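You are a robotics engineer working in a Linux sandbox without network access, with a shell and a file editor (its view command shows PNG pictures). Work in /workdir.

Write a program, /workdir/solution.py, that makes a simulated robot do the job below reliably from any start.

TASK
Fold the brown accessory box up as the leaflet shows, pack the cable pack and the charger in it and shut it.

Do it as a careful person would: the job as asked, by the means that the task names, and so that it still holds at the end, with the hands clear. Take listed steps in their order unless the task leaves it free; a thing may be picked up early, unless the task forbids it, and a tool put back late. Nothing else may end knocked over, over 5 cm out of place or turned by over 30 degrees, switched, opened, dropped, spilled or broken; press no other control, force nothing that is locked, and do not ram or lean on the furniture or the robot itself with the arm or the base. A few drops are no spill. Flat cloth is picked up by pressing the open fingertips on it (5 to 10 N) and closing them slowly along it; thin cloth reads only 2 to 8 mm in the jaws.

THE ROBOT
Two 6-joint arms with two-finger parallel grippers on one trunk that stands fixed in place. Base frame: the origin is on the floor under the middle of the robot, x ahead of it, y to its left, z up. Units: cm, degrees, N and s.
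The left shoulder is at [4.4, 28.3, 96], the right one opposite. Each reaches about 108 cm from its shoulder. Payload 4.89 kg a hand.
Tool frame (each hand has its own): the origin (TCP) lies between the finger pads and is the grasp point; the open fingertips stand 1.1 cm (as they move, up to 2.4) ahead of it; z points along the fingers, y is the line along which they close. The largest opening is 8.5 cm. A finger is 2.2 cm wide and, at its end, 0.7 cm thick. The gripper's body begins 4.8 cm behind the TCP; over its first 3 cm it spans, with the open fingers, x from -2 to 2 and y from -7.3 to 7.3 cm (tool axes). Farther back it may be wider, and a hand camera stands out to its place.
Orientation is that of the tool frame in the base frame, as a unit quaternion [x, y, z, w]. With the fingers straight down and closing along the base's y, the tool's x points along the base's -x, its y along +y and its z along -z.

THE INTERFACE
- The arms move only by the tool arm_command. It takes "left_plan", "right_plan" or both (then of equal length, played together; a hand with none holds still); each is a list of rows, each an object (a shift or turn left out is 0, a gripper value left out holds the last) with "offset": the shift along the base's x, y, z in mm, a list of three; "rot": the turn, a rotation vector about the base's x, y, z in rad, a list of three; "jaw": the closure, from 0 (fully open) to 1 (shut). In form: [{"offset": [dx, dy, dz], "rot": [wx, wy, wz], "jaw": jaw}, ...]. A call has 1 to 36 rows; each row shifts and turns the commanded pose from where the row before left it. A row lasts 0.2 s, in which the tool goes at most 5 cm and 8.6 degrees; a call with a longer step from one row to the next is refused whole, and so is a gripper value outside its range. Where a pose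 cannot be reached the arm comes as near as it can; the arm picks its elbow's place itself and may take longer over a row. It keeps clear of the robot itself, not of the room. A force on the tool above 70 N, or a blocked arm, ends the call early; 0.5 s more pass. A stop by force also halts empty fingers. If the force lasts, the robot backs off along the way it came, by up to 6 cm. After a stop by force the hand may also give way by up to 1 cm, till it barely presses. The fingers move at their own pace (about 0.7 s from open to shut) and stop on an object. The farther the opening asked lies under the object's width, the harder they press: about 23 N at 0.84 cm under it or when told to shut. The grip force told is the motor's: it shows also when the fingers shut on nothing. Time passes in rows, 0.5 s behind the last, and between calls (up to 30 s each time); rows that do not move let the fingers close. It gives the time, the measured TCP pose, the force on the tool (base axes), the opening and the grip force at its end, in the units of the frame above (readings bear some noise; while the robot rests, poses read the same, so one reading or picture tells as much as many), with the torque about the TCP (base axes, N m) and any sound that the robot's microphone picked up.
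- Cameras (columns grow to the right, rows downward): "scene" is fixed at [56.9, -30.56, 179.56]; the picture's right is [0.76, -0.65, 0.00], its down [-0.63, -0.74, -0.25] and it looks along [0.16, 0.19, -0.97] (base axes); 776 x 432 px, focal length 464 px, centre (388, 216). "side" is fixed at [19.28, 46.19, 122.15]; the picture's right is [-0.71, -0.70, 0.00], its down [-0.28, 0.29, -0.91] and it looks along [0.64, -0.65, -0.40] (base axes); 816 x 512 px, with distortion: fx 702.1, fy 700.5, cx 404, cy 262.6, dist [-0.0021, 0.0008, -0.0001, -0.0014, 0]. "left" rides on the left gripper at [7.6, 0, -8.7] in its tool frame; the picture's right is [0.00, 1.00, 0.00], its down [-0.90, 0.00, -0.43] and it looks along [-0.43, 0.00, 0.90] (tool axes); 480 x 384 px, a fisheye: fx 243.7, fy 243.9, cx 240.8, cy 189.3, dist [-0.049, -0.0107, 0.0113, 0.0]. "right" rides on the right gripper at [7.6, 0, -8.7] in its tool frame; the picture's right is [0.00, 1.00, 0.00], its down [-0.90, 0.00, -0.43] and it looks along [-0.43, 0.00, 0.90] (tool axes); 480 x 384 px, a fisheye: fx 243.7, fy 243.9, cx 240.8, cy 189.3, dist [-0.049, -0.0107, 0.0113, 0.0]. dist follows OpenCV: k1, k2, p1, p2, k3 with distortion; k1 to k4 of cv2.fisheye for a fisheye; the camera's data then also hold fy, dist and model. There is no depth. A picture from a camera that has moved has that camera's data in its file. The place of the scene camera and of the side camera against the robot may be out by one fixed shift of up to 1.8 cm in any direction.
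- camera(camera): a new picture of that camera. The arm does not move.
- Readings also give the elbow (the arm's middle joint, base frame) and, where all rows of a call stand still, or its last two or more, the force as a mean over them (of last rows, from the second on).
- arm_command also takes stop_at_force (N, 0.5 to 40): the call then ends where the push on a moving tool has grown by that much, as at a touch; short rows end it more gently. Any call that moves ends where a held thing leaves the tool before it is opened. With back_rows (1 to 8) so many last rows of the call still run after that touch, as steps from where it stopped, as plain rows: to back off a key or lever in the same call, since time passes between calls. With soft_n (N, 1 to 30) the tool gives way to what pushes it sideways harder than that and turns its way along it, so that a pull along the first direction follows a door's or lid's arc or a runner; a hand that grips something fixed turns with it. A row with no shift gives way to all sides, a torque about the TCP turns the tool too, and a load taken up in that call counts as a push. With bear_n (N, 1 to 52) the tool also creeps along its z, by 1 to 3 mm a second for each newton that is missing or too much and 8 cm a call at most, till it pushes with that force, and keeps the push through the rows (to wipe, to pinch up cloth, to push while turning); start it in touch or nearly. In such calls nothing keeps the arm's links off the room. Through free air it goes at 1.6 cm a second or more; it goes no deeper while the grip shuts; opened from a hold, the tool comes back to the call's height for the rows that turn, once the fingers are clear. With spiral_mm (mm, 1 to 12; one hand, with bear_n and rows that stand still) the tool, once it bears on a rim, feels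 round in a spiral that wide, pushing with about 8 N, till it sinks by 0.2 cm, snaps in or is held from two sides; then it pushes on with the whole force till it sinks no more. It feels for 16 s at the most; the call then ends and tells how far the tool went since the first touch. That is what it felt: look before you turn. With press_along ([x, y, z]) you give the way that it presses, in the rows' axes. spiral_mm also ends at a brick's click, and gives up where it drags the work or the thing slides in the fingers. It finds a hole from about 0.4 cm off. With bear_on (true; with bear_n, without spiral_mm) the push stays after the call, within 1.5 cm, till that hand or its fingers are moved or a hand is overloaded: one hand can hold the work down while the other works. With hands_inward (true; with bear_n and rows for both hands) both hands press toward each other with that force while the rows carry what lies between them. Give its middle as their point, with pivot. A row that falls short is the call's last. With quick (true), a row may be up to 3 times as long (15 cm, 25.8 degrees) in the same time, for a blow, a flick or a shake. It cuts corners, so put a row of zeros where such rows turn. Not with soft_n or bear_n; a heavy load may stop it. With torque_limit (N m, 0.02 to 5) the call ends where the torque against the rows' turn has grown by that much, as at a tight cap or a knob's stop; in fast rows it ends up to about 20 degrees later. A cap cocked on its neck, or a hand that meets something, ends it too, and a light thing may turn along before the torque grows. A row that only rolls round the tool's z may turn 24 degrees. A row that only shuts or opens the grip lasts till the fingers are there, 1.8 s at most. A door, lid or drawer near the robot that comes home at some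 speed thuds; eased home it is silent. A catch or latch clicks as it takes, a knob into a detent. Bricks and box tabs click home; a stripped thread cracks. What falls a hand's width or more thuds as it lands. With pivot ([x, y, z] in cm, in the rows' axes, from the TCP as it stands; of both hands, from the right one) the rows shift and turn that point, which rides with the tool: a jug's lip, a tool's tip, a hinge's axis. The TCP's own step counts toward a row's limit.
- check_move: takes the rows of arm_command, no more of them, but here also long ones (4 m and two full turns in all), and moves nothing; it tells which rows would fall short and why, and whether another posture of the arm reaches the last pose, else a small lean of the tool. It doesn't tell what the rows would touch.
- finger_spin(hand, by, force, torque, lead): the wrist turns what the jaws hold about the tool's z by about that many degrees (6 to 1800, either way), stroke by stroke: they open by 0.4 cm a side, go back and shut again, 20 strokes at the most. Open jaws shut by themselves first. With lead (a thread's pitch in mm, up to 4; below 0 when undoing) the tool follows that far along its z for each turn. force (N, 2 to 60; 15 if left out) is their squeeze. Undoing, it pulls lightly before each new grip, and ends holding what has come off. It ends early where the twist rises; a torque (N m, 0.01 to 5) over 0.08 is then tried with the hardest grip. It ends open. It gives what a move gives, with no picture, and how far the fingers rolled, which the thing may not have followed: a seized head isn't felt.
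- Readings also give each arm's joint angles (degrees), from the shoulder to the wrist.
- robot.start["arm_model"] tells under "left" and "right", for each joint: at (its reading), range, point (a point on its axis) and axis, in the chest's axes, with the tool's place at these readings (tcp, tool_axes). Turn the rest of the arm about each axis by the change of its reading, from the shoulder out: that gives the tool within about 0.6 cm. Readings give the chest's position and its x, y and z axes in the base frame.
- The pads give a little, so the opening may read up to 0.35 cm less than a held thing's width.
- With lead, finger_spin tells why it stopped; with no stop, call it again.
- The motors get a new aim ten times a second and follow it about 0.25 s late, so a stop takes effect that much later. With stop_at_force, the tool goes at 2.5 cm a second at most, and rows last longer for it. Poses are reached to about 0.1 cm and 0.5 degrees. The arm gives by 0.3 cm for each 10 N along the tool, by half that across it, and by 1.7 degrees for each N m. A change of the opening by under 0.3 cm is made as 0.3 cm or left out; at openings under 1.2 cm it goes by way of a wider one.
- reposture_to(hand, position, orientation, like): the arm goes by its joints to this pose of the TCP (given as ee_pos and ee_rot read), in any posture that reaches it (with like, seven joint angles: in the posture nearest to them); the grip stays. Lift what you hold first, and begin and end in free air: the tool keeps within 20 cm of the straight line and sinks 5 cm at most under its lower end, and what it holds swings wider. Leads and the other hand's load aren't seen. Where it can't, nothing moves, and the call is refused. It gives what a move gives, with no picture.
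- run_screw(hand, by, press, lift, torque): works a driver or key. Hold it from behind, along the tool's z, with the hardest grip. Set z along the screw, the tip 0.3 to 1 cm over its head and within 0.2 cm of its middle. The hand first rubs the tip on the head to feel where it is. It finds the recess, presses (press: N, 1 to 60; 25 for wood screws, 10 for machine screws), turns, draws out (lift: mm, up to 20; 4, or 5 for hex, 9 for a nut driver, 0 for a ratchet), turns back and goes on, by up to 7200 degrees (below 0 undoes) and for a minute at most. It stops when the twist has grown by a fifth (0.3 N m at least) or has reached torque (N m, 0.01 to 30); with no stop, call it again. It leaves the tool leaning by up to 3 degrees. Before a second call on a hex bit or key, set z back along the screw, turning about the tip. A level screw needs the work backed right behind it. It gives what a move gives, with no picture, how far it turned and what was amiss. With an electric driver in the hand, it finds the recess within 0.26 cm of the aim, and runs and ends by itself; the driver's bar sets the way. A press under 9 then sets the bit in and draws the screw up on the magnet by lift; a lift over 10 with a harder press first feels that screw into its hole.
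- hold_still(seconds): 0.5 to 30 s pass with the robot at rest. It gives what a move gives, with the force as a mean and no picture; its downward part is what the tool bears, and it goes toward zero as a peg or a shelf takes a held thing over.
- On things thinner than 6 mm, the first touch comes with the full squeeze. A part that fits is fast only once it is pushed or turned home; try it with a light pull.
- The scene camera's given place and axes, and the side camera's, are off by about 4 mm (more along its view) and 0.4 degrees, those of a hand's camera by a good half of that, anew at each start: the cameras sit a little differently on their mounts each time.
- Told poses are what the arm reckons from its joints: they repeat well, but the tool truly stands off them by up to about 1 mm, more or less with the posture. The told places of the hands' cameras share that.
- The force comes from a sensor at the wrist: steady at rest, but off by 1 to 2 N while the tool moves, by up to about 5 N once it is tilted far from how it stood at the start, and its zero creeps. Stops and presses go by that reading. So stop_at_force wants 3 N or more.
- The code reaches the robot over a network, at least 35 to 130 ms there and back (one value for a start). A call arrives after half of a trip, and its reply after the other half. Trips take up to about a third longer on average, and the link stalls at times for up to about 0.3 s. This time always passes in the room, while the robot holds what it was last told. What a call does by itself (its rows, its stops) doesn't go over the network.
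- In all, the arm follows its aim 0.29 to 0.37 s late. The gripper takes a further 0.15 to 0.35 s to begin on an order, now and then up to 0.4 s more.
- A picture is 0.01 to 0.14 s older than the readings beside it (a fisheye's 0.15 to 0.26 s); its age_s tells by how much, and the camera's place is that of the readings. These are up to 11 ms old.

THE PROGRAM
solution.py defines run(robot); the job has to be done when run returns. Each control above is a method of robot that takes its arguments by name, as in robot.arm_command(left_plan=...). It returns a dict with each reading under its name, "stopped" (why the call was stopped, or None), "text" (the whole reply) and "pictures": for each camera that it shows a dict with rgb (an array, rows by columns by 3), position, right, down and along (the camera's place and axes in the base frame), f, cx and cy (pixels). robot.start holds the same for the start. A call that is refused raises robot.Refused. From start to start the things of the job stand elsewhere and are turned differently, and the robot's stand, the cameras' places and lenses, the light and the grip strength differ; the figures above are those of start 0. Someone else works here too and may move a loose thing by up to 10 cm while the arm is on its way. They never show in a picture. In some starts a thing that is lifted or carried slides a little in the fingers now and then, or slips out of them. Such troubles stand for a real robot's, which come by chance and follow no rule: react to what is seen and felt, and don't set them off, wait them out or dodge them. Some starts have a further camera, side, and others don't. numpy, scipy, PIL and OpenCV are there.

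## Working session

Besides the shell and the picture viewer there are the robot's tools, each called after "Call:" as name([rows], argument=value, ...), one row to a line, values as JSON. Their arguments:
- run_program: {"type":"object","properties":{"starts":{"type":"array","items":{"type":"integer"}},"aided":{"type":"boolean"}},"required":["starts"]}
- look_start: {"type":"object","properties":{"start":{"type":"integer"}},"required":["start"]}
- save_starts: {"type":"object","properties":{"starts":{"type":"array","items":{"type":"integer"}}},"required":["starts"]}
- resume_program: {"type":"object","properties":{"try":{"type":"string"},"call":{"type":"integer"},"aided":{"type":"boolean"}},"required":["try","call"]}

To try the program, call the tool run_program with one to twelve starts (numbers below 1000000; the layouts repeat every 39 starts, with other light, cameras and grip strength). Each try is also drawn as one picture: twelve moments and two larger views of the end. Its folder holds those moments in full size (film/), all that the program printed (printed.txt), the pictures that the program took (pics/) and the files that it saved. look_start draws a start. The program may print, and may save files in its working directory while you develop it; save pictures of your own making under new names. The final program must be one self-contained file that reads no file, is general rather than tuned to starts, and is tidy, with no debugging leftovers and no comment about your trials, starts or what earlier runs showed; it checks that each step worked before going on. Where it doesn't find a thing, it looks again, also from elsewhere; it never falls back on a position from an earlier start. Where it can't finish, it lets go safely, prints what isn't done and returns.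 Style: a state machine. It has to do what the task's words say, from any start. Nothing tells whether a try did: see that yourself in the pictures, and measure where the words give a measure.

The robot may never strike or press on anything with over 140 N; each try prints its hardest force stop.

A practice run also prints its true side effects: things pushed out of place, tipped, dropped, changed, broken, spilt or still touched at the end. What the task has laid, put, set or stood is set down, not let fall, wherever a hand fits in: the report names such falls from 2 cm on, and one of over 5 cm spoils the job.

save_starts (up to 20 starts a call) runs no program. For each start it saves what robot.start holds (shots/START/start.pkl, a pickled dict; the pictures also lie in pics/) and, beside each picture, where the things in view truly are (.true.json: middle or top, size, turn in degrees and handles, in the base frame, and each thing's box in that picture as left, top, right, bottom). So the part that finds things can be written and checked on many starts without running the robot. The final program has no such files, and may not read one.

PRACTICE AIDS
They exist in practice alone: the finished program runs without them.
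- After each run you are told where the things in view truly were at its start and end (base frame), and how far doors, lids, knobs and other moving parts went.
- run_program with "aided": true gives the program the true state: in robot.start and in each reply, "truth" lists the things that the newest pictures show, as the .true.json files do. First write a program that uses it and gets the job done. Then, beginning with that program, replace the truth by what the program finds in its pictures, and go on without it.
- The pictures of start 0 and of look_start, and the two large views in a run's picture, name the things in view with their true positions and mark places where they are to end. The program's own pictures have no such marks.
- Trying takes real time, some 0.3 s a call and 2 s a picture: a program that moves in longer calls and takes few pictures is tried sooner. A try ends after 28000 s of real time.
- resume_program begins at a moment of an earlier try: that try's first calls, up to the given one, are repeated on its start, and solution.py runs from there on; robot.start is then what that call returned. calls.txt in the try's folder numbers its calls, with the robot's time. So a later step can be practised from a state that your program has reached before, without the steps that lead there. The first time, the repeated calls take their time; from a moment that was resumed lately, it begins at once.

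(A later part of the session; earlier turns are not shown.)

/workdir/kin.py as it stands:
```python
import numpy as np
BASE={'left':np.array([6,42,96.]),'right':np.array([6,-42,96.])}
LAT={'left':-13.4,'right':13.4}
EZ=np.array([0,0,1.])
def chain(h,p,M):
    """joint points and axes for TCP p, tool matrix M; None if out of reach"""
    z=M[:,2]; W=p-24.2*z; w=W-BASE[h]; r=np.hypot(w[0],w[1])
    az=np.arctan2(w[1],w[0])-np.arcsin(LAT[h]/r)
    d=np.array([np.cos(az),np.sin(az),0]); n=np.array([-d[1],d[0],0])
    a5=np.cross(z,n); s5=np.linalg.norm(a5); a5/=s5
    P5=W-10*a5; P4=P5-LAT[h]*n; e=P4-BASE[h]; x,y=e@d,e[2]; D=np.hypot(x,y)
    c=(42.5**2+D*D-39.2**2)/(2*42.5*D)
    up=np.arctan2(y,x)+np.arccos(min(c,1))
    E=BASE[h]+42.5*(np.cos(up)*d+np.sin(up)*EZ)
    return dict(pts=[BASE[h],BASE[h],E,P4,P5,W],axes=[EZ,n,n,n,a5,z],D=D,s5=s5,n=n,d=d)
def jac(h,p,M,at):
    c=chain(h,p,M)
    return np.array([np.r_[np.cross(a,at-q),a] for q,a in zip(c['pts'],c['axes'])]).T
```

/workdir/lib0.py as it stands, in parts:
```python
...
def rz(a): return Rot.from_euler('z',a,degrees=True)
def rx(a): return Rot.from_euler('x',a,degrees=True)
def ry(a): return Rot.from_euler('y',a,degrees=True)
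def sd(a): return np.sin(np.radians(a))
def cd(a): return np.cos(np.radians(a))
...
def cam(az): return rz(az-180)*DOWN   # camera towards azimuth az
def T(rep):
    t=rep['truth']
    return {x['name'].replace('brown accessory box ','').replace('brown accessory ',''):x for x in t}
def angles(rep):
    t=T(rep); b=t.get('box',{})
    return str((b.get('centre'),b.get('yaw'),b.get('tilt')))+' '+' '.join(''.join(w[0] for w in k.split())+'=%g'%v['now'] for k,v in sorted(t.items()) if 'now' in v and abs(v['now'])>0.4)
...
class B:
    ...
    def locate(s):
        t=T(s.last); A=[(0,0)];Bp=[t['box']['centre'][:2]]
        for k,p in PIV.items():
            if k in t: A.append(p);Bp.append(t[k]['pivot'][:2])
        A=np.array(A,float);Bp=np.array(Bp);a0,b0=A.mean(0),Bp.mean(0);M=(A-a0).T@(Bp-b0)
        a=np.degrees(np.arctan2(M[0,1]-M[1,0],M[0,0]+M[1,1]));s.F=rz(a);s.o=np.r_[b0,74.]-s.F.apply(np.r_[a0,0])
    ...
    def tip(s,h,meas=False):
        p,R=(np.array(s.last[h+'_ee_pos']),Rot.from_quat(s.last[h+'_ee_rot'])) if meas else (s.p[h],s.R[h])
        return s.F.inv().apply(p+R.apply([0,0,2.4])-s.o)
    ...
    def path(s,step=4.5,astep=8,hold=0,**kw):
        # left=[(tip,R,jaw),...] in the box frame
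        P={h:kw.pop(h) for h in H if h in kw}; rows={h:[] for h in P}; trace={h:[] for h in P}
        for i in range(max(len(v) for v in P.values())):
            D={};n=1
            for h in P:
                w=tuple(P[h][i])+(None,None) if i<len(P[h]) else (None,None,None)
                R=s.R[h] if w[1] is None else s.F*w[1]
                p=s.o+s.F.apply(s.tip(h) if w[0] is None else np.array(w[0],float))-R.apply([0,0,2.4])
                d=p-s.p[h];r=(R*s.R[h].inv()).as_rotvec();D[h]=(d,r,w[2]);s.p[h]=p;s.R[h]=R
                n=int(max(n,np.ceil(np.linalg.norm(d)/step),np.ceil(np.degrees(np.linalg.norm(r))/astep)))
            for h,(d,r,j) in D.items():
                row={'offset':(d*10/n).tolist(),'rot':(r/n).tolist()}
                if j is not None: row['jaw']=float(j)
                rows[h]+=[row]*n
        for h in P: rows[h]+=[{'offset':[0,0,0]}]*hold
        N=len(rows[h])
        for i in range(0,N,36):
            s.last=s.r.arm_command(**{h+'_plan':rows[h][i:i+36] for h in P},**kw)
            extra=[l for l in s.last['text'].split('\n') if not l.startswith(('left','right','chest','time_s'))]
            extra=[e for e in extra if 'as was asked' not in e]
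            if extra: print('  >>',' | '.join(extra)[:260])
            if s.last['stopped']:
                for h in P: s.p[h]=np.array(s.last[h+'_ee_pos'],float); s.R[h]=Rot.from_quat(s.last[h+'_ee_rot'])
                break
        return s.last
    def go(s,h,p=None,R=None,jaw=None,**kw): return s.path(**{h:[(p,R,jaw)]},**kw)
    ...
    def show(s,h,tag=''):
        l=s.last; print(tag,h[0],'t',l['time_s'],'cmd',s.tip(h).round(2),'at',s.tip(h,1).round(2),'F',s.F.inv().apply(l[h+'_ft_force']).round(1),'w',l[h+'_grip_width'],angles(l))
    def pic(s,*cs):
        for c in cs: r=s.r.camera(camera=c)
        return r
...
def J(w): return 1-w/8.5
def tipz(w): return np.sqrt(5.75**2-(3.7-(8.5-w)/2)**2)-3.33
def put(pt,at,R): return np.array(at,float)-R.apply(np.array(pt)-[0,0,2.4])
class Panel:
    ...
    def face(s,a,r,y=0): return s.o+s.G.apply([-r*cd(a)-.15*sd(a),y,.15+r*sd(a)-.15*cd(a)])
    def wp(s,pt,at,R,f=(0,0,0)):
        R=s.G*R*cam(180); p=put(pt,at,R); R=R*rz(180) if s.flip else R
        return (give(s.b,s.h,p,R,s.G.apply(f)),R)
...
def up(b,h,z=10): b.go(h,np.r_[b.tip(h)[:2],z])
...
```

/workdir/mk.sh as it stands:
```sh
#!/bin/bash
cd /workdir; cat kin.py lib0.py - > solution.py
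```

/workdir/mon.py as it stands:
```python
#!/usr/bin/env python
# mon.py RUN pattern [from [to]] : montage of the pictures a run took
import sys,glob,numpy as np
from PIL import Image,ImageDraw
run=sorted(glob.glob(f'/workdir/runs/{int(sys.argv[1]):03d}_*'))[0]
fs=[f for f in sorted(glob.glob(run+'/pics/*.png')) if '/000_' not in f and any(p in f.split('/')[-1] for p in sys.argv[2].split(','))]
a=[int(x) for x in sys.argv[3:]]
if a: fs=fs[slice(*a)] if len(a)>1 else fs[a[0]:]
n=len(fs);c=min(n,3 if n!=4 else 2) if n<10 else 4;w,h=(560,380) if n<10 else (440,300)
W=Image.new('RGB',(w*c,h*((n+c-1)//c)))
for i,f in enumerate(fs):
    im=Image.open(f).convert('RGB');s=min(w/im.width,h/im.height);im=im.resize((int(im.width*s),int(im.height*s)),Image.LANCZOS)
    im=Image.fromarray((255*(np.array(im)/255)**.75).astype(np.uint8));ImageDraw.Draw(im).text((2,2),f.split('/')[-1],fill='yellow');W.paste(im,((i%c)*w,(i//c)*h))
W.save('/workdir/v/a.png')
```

Call:
resume_program(try="runs/011_start19", call=40, aided=true)

```text
start 19: the program ran to its end; ended at 128 s after 34 calls; force stops 0; side effects: ab box is still touched; picture: runs/012_start19/film.png
truly, at the start (base frame, cm): brown accessory box middle [67.8, -17.6, 74.1], turned -178.0 degrees; cable pack middle [75.3, 26.3, 75.0], turned 67.0 degrees; brown accessory box inside top [67.8, -17.7, 74.3], turned -178.0 degrees; charger middle [62.7, 13.4, 75.1], turned 91.0 degrees; brown accessory box lid middle [68.5, -38.7, 74.1], turned to 0.0 degrees (shut 90.0, open 0.0); brown accessory box back wall middle [68.2, -28.4, 74.1], turned to -0.0 degrees (shut 90.0, open 0.0); brown accessory box lid flap middle [68.9, -48.5, 74.1], turned to 0.0 degrees (shut 90.0, open 0.0); brown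 accessory box right lid wing middle [56.8, -39.4, 74.1], turned to 0.0 degrees (shut 90.0, open 0.0); brown accessory box left lid wing middle [80.3, -38.6, 74.1], turned to 0.0 degrees (shut 90.0, open 0.0); brown accessory box right back ear middle [55.4, -28.8, 74.1], turned to 0.0 degrees (shut 90.0, open 0.0); brown accessory box left back ear middle [80.9, -27.8, 74.1], turned to 0.0 degrees (shut 90.0, open 0.0); brown accessory box right side middle [54.9, -18.0, 74.1], turned to 0.0 degrees (shut 90.0, open 0.0); brown accessory box left side middle [80.6, -17.1, 74.1], turned to 0.0 degrees (shut 90.0, open 0.0); brown accessory box inner wall middle [67.1, -0.8, 74.1], turned to -0.0 degrees (shut 90.0, open 0.0); brown accessory box wall top middle [67.2, -3.8, 74.1], turned to -0.0 degrees (shut 90.0, open 0.0); brown accessory box front wall middle [67.3, -6.7, 74.1], turned to -0.0 degrees (shut 90.0, open 0.0)
truly, at the end (base frame, cm): brown accessory box middle [67.7, -17.7, 74.1], turned -178.0 degrees; cable pack middle [75.3, 26.3, 75.0], turned 67.0 degrees; brown accessory box inside top [67.7, -17.9, 74.3], turned -178.0 degrees; charger middle [62.7, 13.4, 75.1], turned 91.0 degrees; brown accessory box back wall middle [68.1, -28.5, 74.1], turned to 0.0 degrees (shut 90.0, open 0.0); brown accessory box right back ear middle [59.8, -26.3, 77.6], turned to 80.3 degrees (shut 90.0, open 0.0); brown accessory box left back ear middle [77.3, -25.6, 78.0], turned to 81.9 degrees (shut 90.0, open 0.0); brown accessory box inner wall middle [67.1, -1.0, 74.2], turned to -0.3 degrees (shut 90.0, open 0.0); brown accessory box wall top middle [67.2, -3.9, 74.2], turned to -0.1 degrees (shut 90.0, open 0.0); brown accessory box right side middle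 [56.7, -18.1, 76.7], turned to 70.9 degrees (shut 90.0, open 0.0); brown accessory box right front ear middle [59.2, -9.8, 77.6], turned to 81.6 degrees (shut 90.0, open 0.0); brown accessory box left side middle [79.4, -17.3, 76.3], turned to 55.0 degrees (shut 90.0, open 0.0); brown accessory box front wall middle [67.3, -6.9, 74.2], turned to 0.2 degrees (shut 90.0, open 0.0); brown accessory box left front ear middle [76.7, -9.1, 78.0], turned to 81.2 degrees (shut 90.0, open 0.0); brown accessory box lid middle [68.5, -38.8, 74.2], turned to -0.0 degrees (shut 90.0, open 0.0); brown accessory box left lid wing middle [80.3, -38.7, 74.2], turned to 0.0 degrees (shut 90.0, open 0.0)
truly, parts that move: brown accessory box lid turns from 90 (shut) to 0 (open) degrees: 0 at the start, 0 to 0 on the way, -0 at the end; brown accessory box back wall turns from 90 (shut) to 0 (open) degrees: -0 at the start, -0 to -0 on the way, 0 at the end; brown accessory box lid flap turns from 90 (shut) to 0 (open) degrees: 0 at the start, 0 to 0 on the way, 0 at the end; brown accessory box right lid wing turns from 90 (shut) to 0 (open) degrees: 0 at the start, 0 to 0 on the way, 0 at the end; brown accessory box left lid wing turns from 90 (shut) to 0 (open) degrees: 0 at the start, 0 to 0 on the way, 0 at the end; brown accessory box right back ear turns from 90 (shut) to 0 (open) degrees: 0 at the start, -0.3 to 153.8 on the way, 80.3 at the end; brown accessory box left back ear turns from 90 (shut) to 0 (open) degrees: 0 at the start, 0 to 156.2 on the way, 81.9 at the end; brown accessory box right side turns from 90 (shut) to 0 (open) degrees: 0 at the start, 0 to 134.3 on the way, 70.9 at the end
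ls=55 rbe=80.4 rfe=81.6 rs=71
 l t 116.1 cmd [-0.06 20.44  0.  ] at [-3.28 20.7   0.02] F [-0.7  6.5  3.8] w 1.99 ([67.8, -17.6, 74.1], -178.0, 0) lbe=82 lfe=81.2 ls=55 rbe=80.4 rfe=81.6 rs=71
 l t 117.0 cmd [-0.1  20.04 -0.01] at [-3.27 20.67  0.02] F [-1.5 17.4  7.1] w 1.99 ([67.8, -17.6, 74.1], -178.0, 0) lbe=82 lfe=81.2 ls=55 rbe=80.4 rfe=81.6 rs=71
 l t 117.8 cmd [-0.08 20.11  0.23] at [-3.33 20.53  0.15] F [-0.3  8.9  1.2] w 1.99 ([67.7, -17.7, 74.1], -178.0, 0) fw=0.9 lbe=81.9 lfe=81.2 ls=55 rbe=80.3 rfe=81.6 rs=70.9
 l t 118.6 cmd [-0.09 20.1   0.43] at [-3.34 20.51  0.29] F [-1.8 10.4  0.9] w 1.99 ([67.7, -17.7, 74.1], -178.0, 0) fw=1.5 iw=0.5 lbe=81.9 lfe=81.2 ls=55 rbe=80.3 rfe=81.6 rs=70.9 wt=0.7
 l t 119.6 cmd [-0.03 20.02  0.42] at [-3.27 20.44  0.27] F [-1.7 10.5  0.5] w 1.99 ([67.7, -17.7, 74.1], -178.0, 0) fw=1.5 iw=0.5 lbe=81.9 lfe=81.2 ls=55 rbe=80.3 rfe=81.6 rs=70.9 wt=0.7
 l t 120.4 cmd [-0.   20.15  0.44] at [-3.24 20.39  0.29] F [0.4 5.4 0.4] w 1.99 ([67.7, -17.7, 74.1], -178.0, 0) fw=1.5 iw=0.6 lbe=81.9 lfe=81.2 ls=55 rbe=80.3 rfe=81.6 rs=70.9 wt=0.8
 l t 121.2 cmd [-0.   20.11  1.02] at [-3.22 20.34  0.87] F [0.8 5.  0.4] w 1.99 ([67.7, -17.7, 74.1], -178.0, 0) fw=3.4 iw=1.5 lbe=81.9 lfe=81.2 ls=55 rbe=80.3 rfe=81.6 rs=70.9 wt=1.8
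 l t 122.1 cmd [-0.   20.01  1.79] at [-3.26 20.27  1.58] F [0.1 4.8 0.4] w 1.99 ([67.7, -17.7, 74.1], -178.0, 0) fw=5.6 iw=2.9 lbe=81.9 lfe=81.2 ls=55 rbe=80.3 rfe=81.6 rs=70.9 wt=3.3
 l t 122.9 cmd [-0.   19.86  2.55] at [-3.25 20.07  2.41] F [ 0.8  4.3 -0.4] w 1.99 ([67.7, -17.7, 74.1], -178.0, 0) fw=8.2 iw=4.5 lbe=81.9 lfe=81.2 ls=55 rbe=80.3 rfe=81.6 rs=70.9 wt=5.1
 l t 123.7 cmd [-0.   19.66  3.3 ] at [-3.24 19.89  3.13] F [ 1.5  4.1 -0.5] w 1.99 ([67.7, -17.7, 74.1], -178.0, 0) fw=10.5 iw=5.9 lbe=81.9 lfe=81.2 ls=55 rbe=80.3 rfe=81.6 rs=70.9 wt=6.7
 l t 124.8 cmd [-0.   19.26  4.39] at [-3.29 19.36  4.28] F [0.1 0.3 0.6] w 1.99 ([67.7, -17.7, 74.1], -178.0, 0) lbe=81.9 lfe=81.2 ls=55 rbe=80.3 rfe=81.6 rs=70.9
 l t 125.8 cmd [-0.01 18.75  5.43] at [-3.18 18.75  5.33] F [-0.3  0.5 -0.4] w 1.99 ([67.7, -17.7, 74.1], -178.0, 0) lbe=81.9 lfe=81.2 ls=55 rbe=80.3 rfe=81.6 rs=70.9
 l t 127.0 cmd [-0.01 17.66  7.03] at [-3.25 17.74  6.95] F [ 0.3  0.3 -0.1] w 1.99 ([67.7, -17.7, 74.1], -178.0, 0) lbe=81.9 lfe=81.2 ls=55 rbe=80.3 rfe=81.6 rs=70.9
 l t 128.3 cmd [-0.01 16.31  8.42] at [-3.22 16.4   8.32] F [1.  1.  0.5] w 1.99 ([67.7, -17.7, 74.1], -178.0, 0) lbe=81.9 lfe=81.2 ls=55 rbe=80.3 rfe=81.6 rs=70.9
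```

```bash
cd /workdir; head -12 runs/012_start19/printed.txt | cut -c1-250
```

```text
ear l t 86.6 cmd [-8.52  4.38  2.8 ] at [-8.46  4.4   2.76] F [ 0.6 -0.3  0.6] w 0.0 ([67.7, -17.6, 74.1], -178.0, 0) lbe=82 lfe=81.3 ls=61.8 rbe=80.4 rfe=155.6 rs=63.3
ear l t 88.8 cmd [-7.82 10.94  9.8 ] at [-7.77 10.96  9.73] F [ 0.3 -0.1 -0.1] w 0.0 ([67.7, -17.6, 74.1], -178.0, 0) lbe=82 lfe=81.3 ls=61.8 rbe=80.4 rfe=81.7 rs=63.3
 l t 95.7 cmd [-10.9   5.    3. ] at [-11.36   4.98   2.99] F [-14.6   1.8   3.9] w 0.0 ([67.8, -17.6, 74.1], -178.0, 0) lbe=82 lfe=81.3 ls=61.8 rbe=80.4 rfe=81.6 rs=92
 l t 98.2 cmd [-14.5   5.   10. ] at [-14.42   5.01   9.91] F [0.2 0.4 0.3] w 0.0 ([67.8, -17.6, 74.1], -178.0, 0) lbe=82 lfe=81.3 ls=61.8 rbe=80.4 rfe=81.6 rs=71
 l t 106.0 cmd [10.9  5.   3. ] at [7.59 5.06 2.96] F [0.  0.2 0.3] w 0.0 ([67.8, -17.6, 74.1], -178.0, 0) lbe=82 lfe=81.2 ls=55 rbe=80.4 rfe=81.6 rs=71
 l t 108.6 cmd [14.5  5.  10. ] at [11.21  5.03  9.91] F [0.2 0.8 0.3] w 0.0 ([67.8, -17.6, 74.1], -178.0, 0) lbe=82 lfe=81.2 ls=55 rbe=80.4 rfe=81.6 rs=71
 l t 116.1 cmd [-0.06 20.44  0.  ] at [-3.28 20.7   0.02] F [-0.7  6.5  3.8] w 1.99 ([67.8, -17.6, 74.1], -178.0, 0) lbe=82 lfe=81.2 ls=55 rbe=80.4 rfe=81.6 rs=71
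 l t 117.0 cmd [-0.1  20.04 -0.01] at [-3.27 20.67  0.02] F [-1.5 17.4  7.1] w 1.99 ([67.8, -17.6, 74.1], -178.0, 0) lbe=82 lfe=81.2 ls=55 rbe=80.4 rfe=81.6 rs=71
 l t 117.8 cmd [-0.08 20.11  0.23] at [-3.33 20.53  0.15] F [-0.3  8.9  1.2] w 1.99 ([67.7, -17.7, 74.1], -178.0, 0) fw=0.9 lbe=81.9 lfe=81.2 ls=55 rbe=80.3 rfe=81.6 rs=70.9
 l t 118.6 cmd [-0.09 20.1   0.43] at [-3.34 20.51  0.29] F [-1.8 10.4  0.9] w 1.99 ([67.7, -17.7, 74.1], -178.0, 0) fw=1.5 iw=0.5 lbe=81.9 lfe=81.2 ls=55 rbe=80.3 rfe=81.6 rs=70.9 wt=0.7
 l t 119.6 cmd [-0.03 20.02  0.42] at [-3.27 20.44  0.27] F [-1.7 10.5  0.5] w 1.99 ([67.7, -17.7, 74.1], -178.0, 0) fw=1.5 iw=0.5 lbe=81.9 lfe=81.2 ls=55 rbe=80.3 rfe=81.6 rs=70.9 wt=0.7
 l t 120.4 cmd [-0.   20.15  0.44] at [-3.24 20.39  0.29] F [0.4 5.4 0.4] w 1.99 ([67.7, -17.7, 74.1], -178.0, 0) fw=1.5 iw=0.6 lbe=81.9 lfe=81.2 ls=55 rbe=80.3 rfe=81.6 rs=70.9 wt=0.8
```

```bash
cd /workdir; grep -n ' 98.2' runs/012_start19/calls.txt; python - <<'E'
s=open('lib0.py').read()
s=s.replace("if not l.startswith(('left','right','chest','time_s'))","if not l.startswith(('left_','right_','left joints','right joints','chest','time_s'))")
s=s.replace("""print(tag,h[0],'t',l['time_s'],'cmd',s.tip(h).round(2),'at',s.tip(h,1).round(2),'F',s.F.inv().apply(l[h+'_ft_force']).round(1),'w',l[h+'_grip_width'],angles(l))""",
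"""f=lambda v,n=1:','.join('%.*f'%(n,x) for x in v); t=T(l); A={''.join(w[0] for w in k.split()):round(v['now']) for k,v in sorted(t.items()) if 'now' in v}
        if 'box' in t: A['box']=(t['box']['centre'][:2],t['box']['yaw'],t['box']['tilt'])
        o=getattr(s,'A',{}); s.A=A
        print(tag,h[0],l['time_s'],f(s.tip(h,1)),'F',f(s.F.inv().apply(l[h+'_ft_force']),0),'w',l[h+'_grip_width'],' '.join(f'{k}={v}' for k,v in A.items() if o.get(k,0)!=v))""")
s+='''
def frontlift(b):
    s=Panel(b,L,(0,8.15),270,11.1)
    c1=[-1.1,-1.7,2.4];c2=[-1.1,1.7,2.0]
    p,R=s.wp(c1,s.face(0,s.r+.6,-1.7),rz(3))
    b.go(s.h,p+[0,0,9],R,J(2)); b.go(s.h,p+[0,0,1]); b.go(s.h,p)
    W=[s.wp(c1,s.face(0,s.r,-1.7),rz(3)),s.wp(c1,s.face(0,s.r,-1.7),rz(3),[10,0,-1]),
           s.wp(c1,s.face(1.5,s.r,-1.7),rx(-4)*rz(3),[8,0,.5]),s.wp(c1,s.face(3,s.r,-1.7),rx(-8)*rz(3),[8,0,1]),s.wp(c1,s.face(3,s.r,-1.7),rx(-8),[8,0,1])]
    W+=[s.wp(c2,s.face(a,s.r,1.7),rz(-3)*rx(-8),[7,0,0]) for a in(3,6,10,14,18,24,30,40)]
    W+=[s.wp([-1.1,0,2.4-m],s.face(a,s.r),ry(-l),[3,0,0]) for a,m,l in((50,.6,15),(60,1.2,25),(70,1.5,25))]
    b.path(left=W,step=.8); b.show(L)
    return s
'''
open('lib0.py','w').write(s)
E
./mk.sh <<'E'
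def run(robot):
    b=B(robot); b.locate()
    su=1;b.go(L,[su*15.5,5,10],rx(-15)*ry(-10)*cam(90)); b.go(L,[su*15.5,5,4],stop_at_force=5,step=.5); b.go(L,[su*11.5,5,4],step=1,hold=3); b.show(L); b.go(L,[su*14.5,5,4],step=1); up(b,L); b.show(L)
    b.go(L,[0,10,12],cam(90)); b.pic('left')
    s=frontlift(b)
    b.path(left=[s.wp([-1.1,0,2.4],s.face(a,9.6),ry(-15)) for a in(80,85)]); b.show(L)
    R=rx(-20)*cam(180)
    b.go(L,[0,10.3,9.6],R,1); b.show(L); b.pic('side')
    for g in(0,15,30,45,60,75,90):
        w=5.5;at=[0,8.15-.33*sd(g)-4*sd(g)+.15*cd(g),5.7+4*cd(g)+.15*sd(g)]
        b.go(L,put([0,-w/2-.7,tipz(w)],at,R),R,J(w),hold=2,step=.5); b.show(L,g)
        if g in(45,90): b.pic('side','left')
E
```

```text
49:49 98.2 s arm_command
```

Call:
resume_program(try="runs/012_start19", call=49, aided=true)

```text
start 19: the program ran to its end; ended at 135 s after 25 calls; force stops 0; side effects: ab box is still touched; ab box inner is still touched; picture: runs/013_start19/film.png
truly, at the start (base frame, cm): brown accessory box middle [67.8, -17.6, 74.1], turned -178.0 degrees; cable pack middle [75.3, 26.3, 75.0], turned 67.0 degrees; brown accessory box inside top [67.8, -17.7, 74.3], turned -178.0 degrees; charger middle [62.7, 13.4, 75.1], turned 91.0 degrees; brown accessory box lid middle [68.5, -38.7, 74.1], turned to 0.0 degrees (shut 90.0, open 0.0); brown accessory box back wall middle [68.2, -28.4, 74.1], turned to -0.0 degrees (shut 90.0, open 0.0); brown accessory box lid flap middle [68.9, -48.5, 74.1], turned to 0.0 degrees (shut 90.0, open 0.0); brown accessory box right lid wing middle [56.8, -39.4, 74.1], turned to 0.0 degrees (shut 90.0, open 0.0); brown accessory box left lid wing middle [80.3, -38.6, 74.1], turned to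 0.0 degrees (shut 90.0, open 0.0); brown accessory box right back ear middle [55.4, -28.8, 74.1], turned to 0.0 degrees (shut 90.0, open 0.0); brown accessory box left back ear middle [80.9, -27.8, 74.1], turned to 0.0 degrees (shut 90.0, open 0.0); brown accessory box right side middle [54.9, -18.0, 74.1], turned to 0.0 degrees (shut 90.0, open 0.0); brown accessory box left side middle [80.6, -17.1, 74.1], turned to 0.0 degrees (shut 90.0, open 0.0); brown accessory box inner wall middle [67.1, -0.8, 74.1], turned to -0.0 degrees (shut 90.0, open 0.0); brown accessory box wall top middle [67.2, -3.8, 74.1], turned to -0.0 degrees (shut 90.0, open 0.0); brown accessory box front wall middle [67.3, -6.7, 74.1], turned to -0.0 degrees (shut 90.0, open 0.0)
truly, at the end (base frame, cm): brown accessory box middle [67.7, -17.6, 74.1], turned -178.0 degrees; cable pack middle [75.3, 26.3, 75.0], turned 67.0 degrees; brown accessory box inside top [67.7, -17.7, 74.3], turned -178.0 degrees; charger middle [62.7, 13.4, 75.1], turned 91.0 degrees; brown accessory box wall top middle [67.5, -11.4, 79.5], turned to 8.9 degrees (shut 90.0, open 0.0); brown accessory box inner wall middle [67.6, -13.0, 81.9], turned to 6.2 degrees (shut 90.0, open 0.0); brown accessory box front wall middle [67.5, -10.3, 76.7], turned to 109.5 degrees (shut 90.0, open 0.0); brown accessory box back wall middle [68.1, -28.4, 74.1], turned to 0.0 degrees (shut 90.0, open 0.0); brown accessory box left back ear middle [76.9, -25.5, 77.9], turned to 82.0 degrees (shut 90.0, open 0.0); brown accessory box right back ear middle [59.1, -26.2, 77.9], turned to 80.4 degrees (shut 90.0, open 0.0); brown accessory box left front ear middle [77.6, -11.9, 77.3], turned to 146.6 degrees (shut 90.0, open 0.0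); brown accessory box right front ear middle [57.5, -12.6, 77.2], turned to 147.0 degrees (shut 90.0, open 0.0); brown accessory box left side middle [79.2, -17.2, 76.5], turned to 60.7 degrees (shut 90.0, open 0.0); brown accessory box right side middle [56.3, -18.0, 76.5], turned to 60.9 degrees (shut 90.0, open 0.0); brown accessory box lid middle [68.5, -38.7, 74.1], turned to -0.0 degrees (shut 90.0, open 0.0); brown accessory box left lid wing middle [80.2, -38.6, 74.2], turned to 0.0 degrees (shut 90.0, open 0.0)
truly, parts that move: brown accessory box lid turns from 90 (shut) to 0 (open) degrees: 0 at the start, 0 to 0 on the way, -0 at the end; brown accessory box back wall turns from 90 (shut) to 0 (open) degrees: -0 at the start, -0 to -0 on the way, 0 at the end; brown accessory box lid flap turns from 90 (shut) to 0 (open) degrees: 0 at the start, 0 to 0 on the way, 0 at the end; brown accessory box right lid wing turns from 90 (shut) to 0 (open) degrees: 0 at the start, 0 to 0 on the way, 0 at the end; brown accessory box left lid wing turns from 90 (shut) to 0 (open) degrees: 0 at the start, 0 to 0 on the way, 0 at the end; brown accessory box right back ear turns from 90 (shut) to 0 (open) degrees: 0 at the start, 0 to 80.4 on the way, 80.4 at the end; brown accessory box left back ear turns from 90 (shut) to 0 (open) degrees: 0 at the start, 0 to 82 on the way, 82 at the end; brown accessory box right side turns from 90 (shut) to 0 (open) degrees: 0 at the start, 0 to 92 on the way, 60.9 at the end
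 l 105.5 11.7,5.0,4.0 F 5,-0,-1 w 0.0 lbe=82 lfe=81 ls=92 rbe=80 rfe=82 rs=71 box=([67.8, -17.6], -178.0, 0)
 l 107.8 14.5,5.0,10.0 F 1,0,-0 w 0.0 ls=71
 l 118.4 -0.0,12.4,8.7 F 1,3,1 w 1.99 fw=65 iw=7 wt=8 box=([67.7, -17.6], -178.0, 0)
 l 119.7 0.0,10.3,9.3 F 0,2,-0 w 1.99 fw=79 iw=6 lfe=85 ls=70 rfe=85 rs=70 wt=7
 l 122.8 0.1,10.4,9.6 F 0,1,0 w 0.0 iw=4 wt=5
0 l 124.7 0.0,11.5,8.1 F 1,2,1 w 5.47 fw=87 lfe=88 ls=69 rfe=88
15 l 126.4 0.1,10.4,8.0 F 1,2,-1 w 5.43 fw=92 iw=5 lfe=94 rfe=95 wt=6
30 l 128.0 0.0,9.3,7.7 F 1,2,3 w 5.47 fw=96 iw=8 lfe=107 rfe=107 wt=9
45 l 129.6 0.1,8.4,7.2 F 1,3,5 w 5.53 fw=98 iw=11 lfe=115 ls=68 rfe=116 rs=68 wt=13
60 l 131.4 0.0,7.7,6.4 F 1,3,5 w 5.57 fw=104 iw=10 lfe=134 ls=65 rfe=135 rs=66 wt=12
75 l 133.0 0.1,7.1,5.6 F 1,2,6 w 5.64 fw=108 lfe=146 ls=63 rfe=147 rs=63 wt=13
90 l 134.7 0.1,7.1,4.5 F 1,3,6 w 5.76 fw=109 iw=6 lfe=147 ls=61 rs=61 wt=9
```

```bash
cd /workdir; ./mon.py 13 side,left
```

```text
(no output)
```

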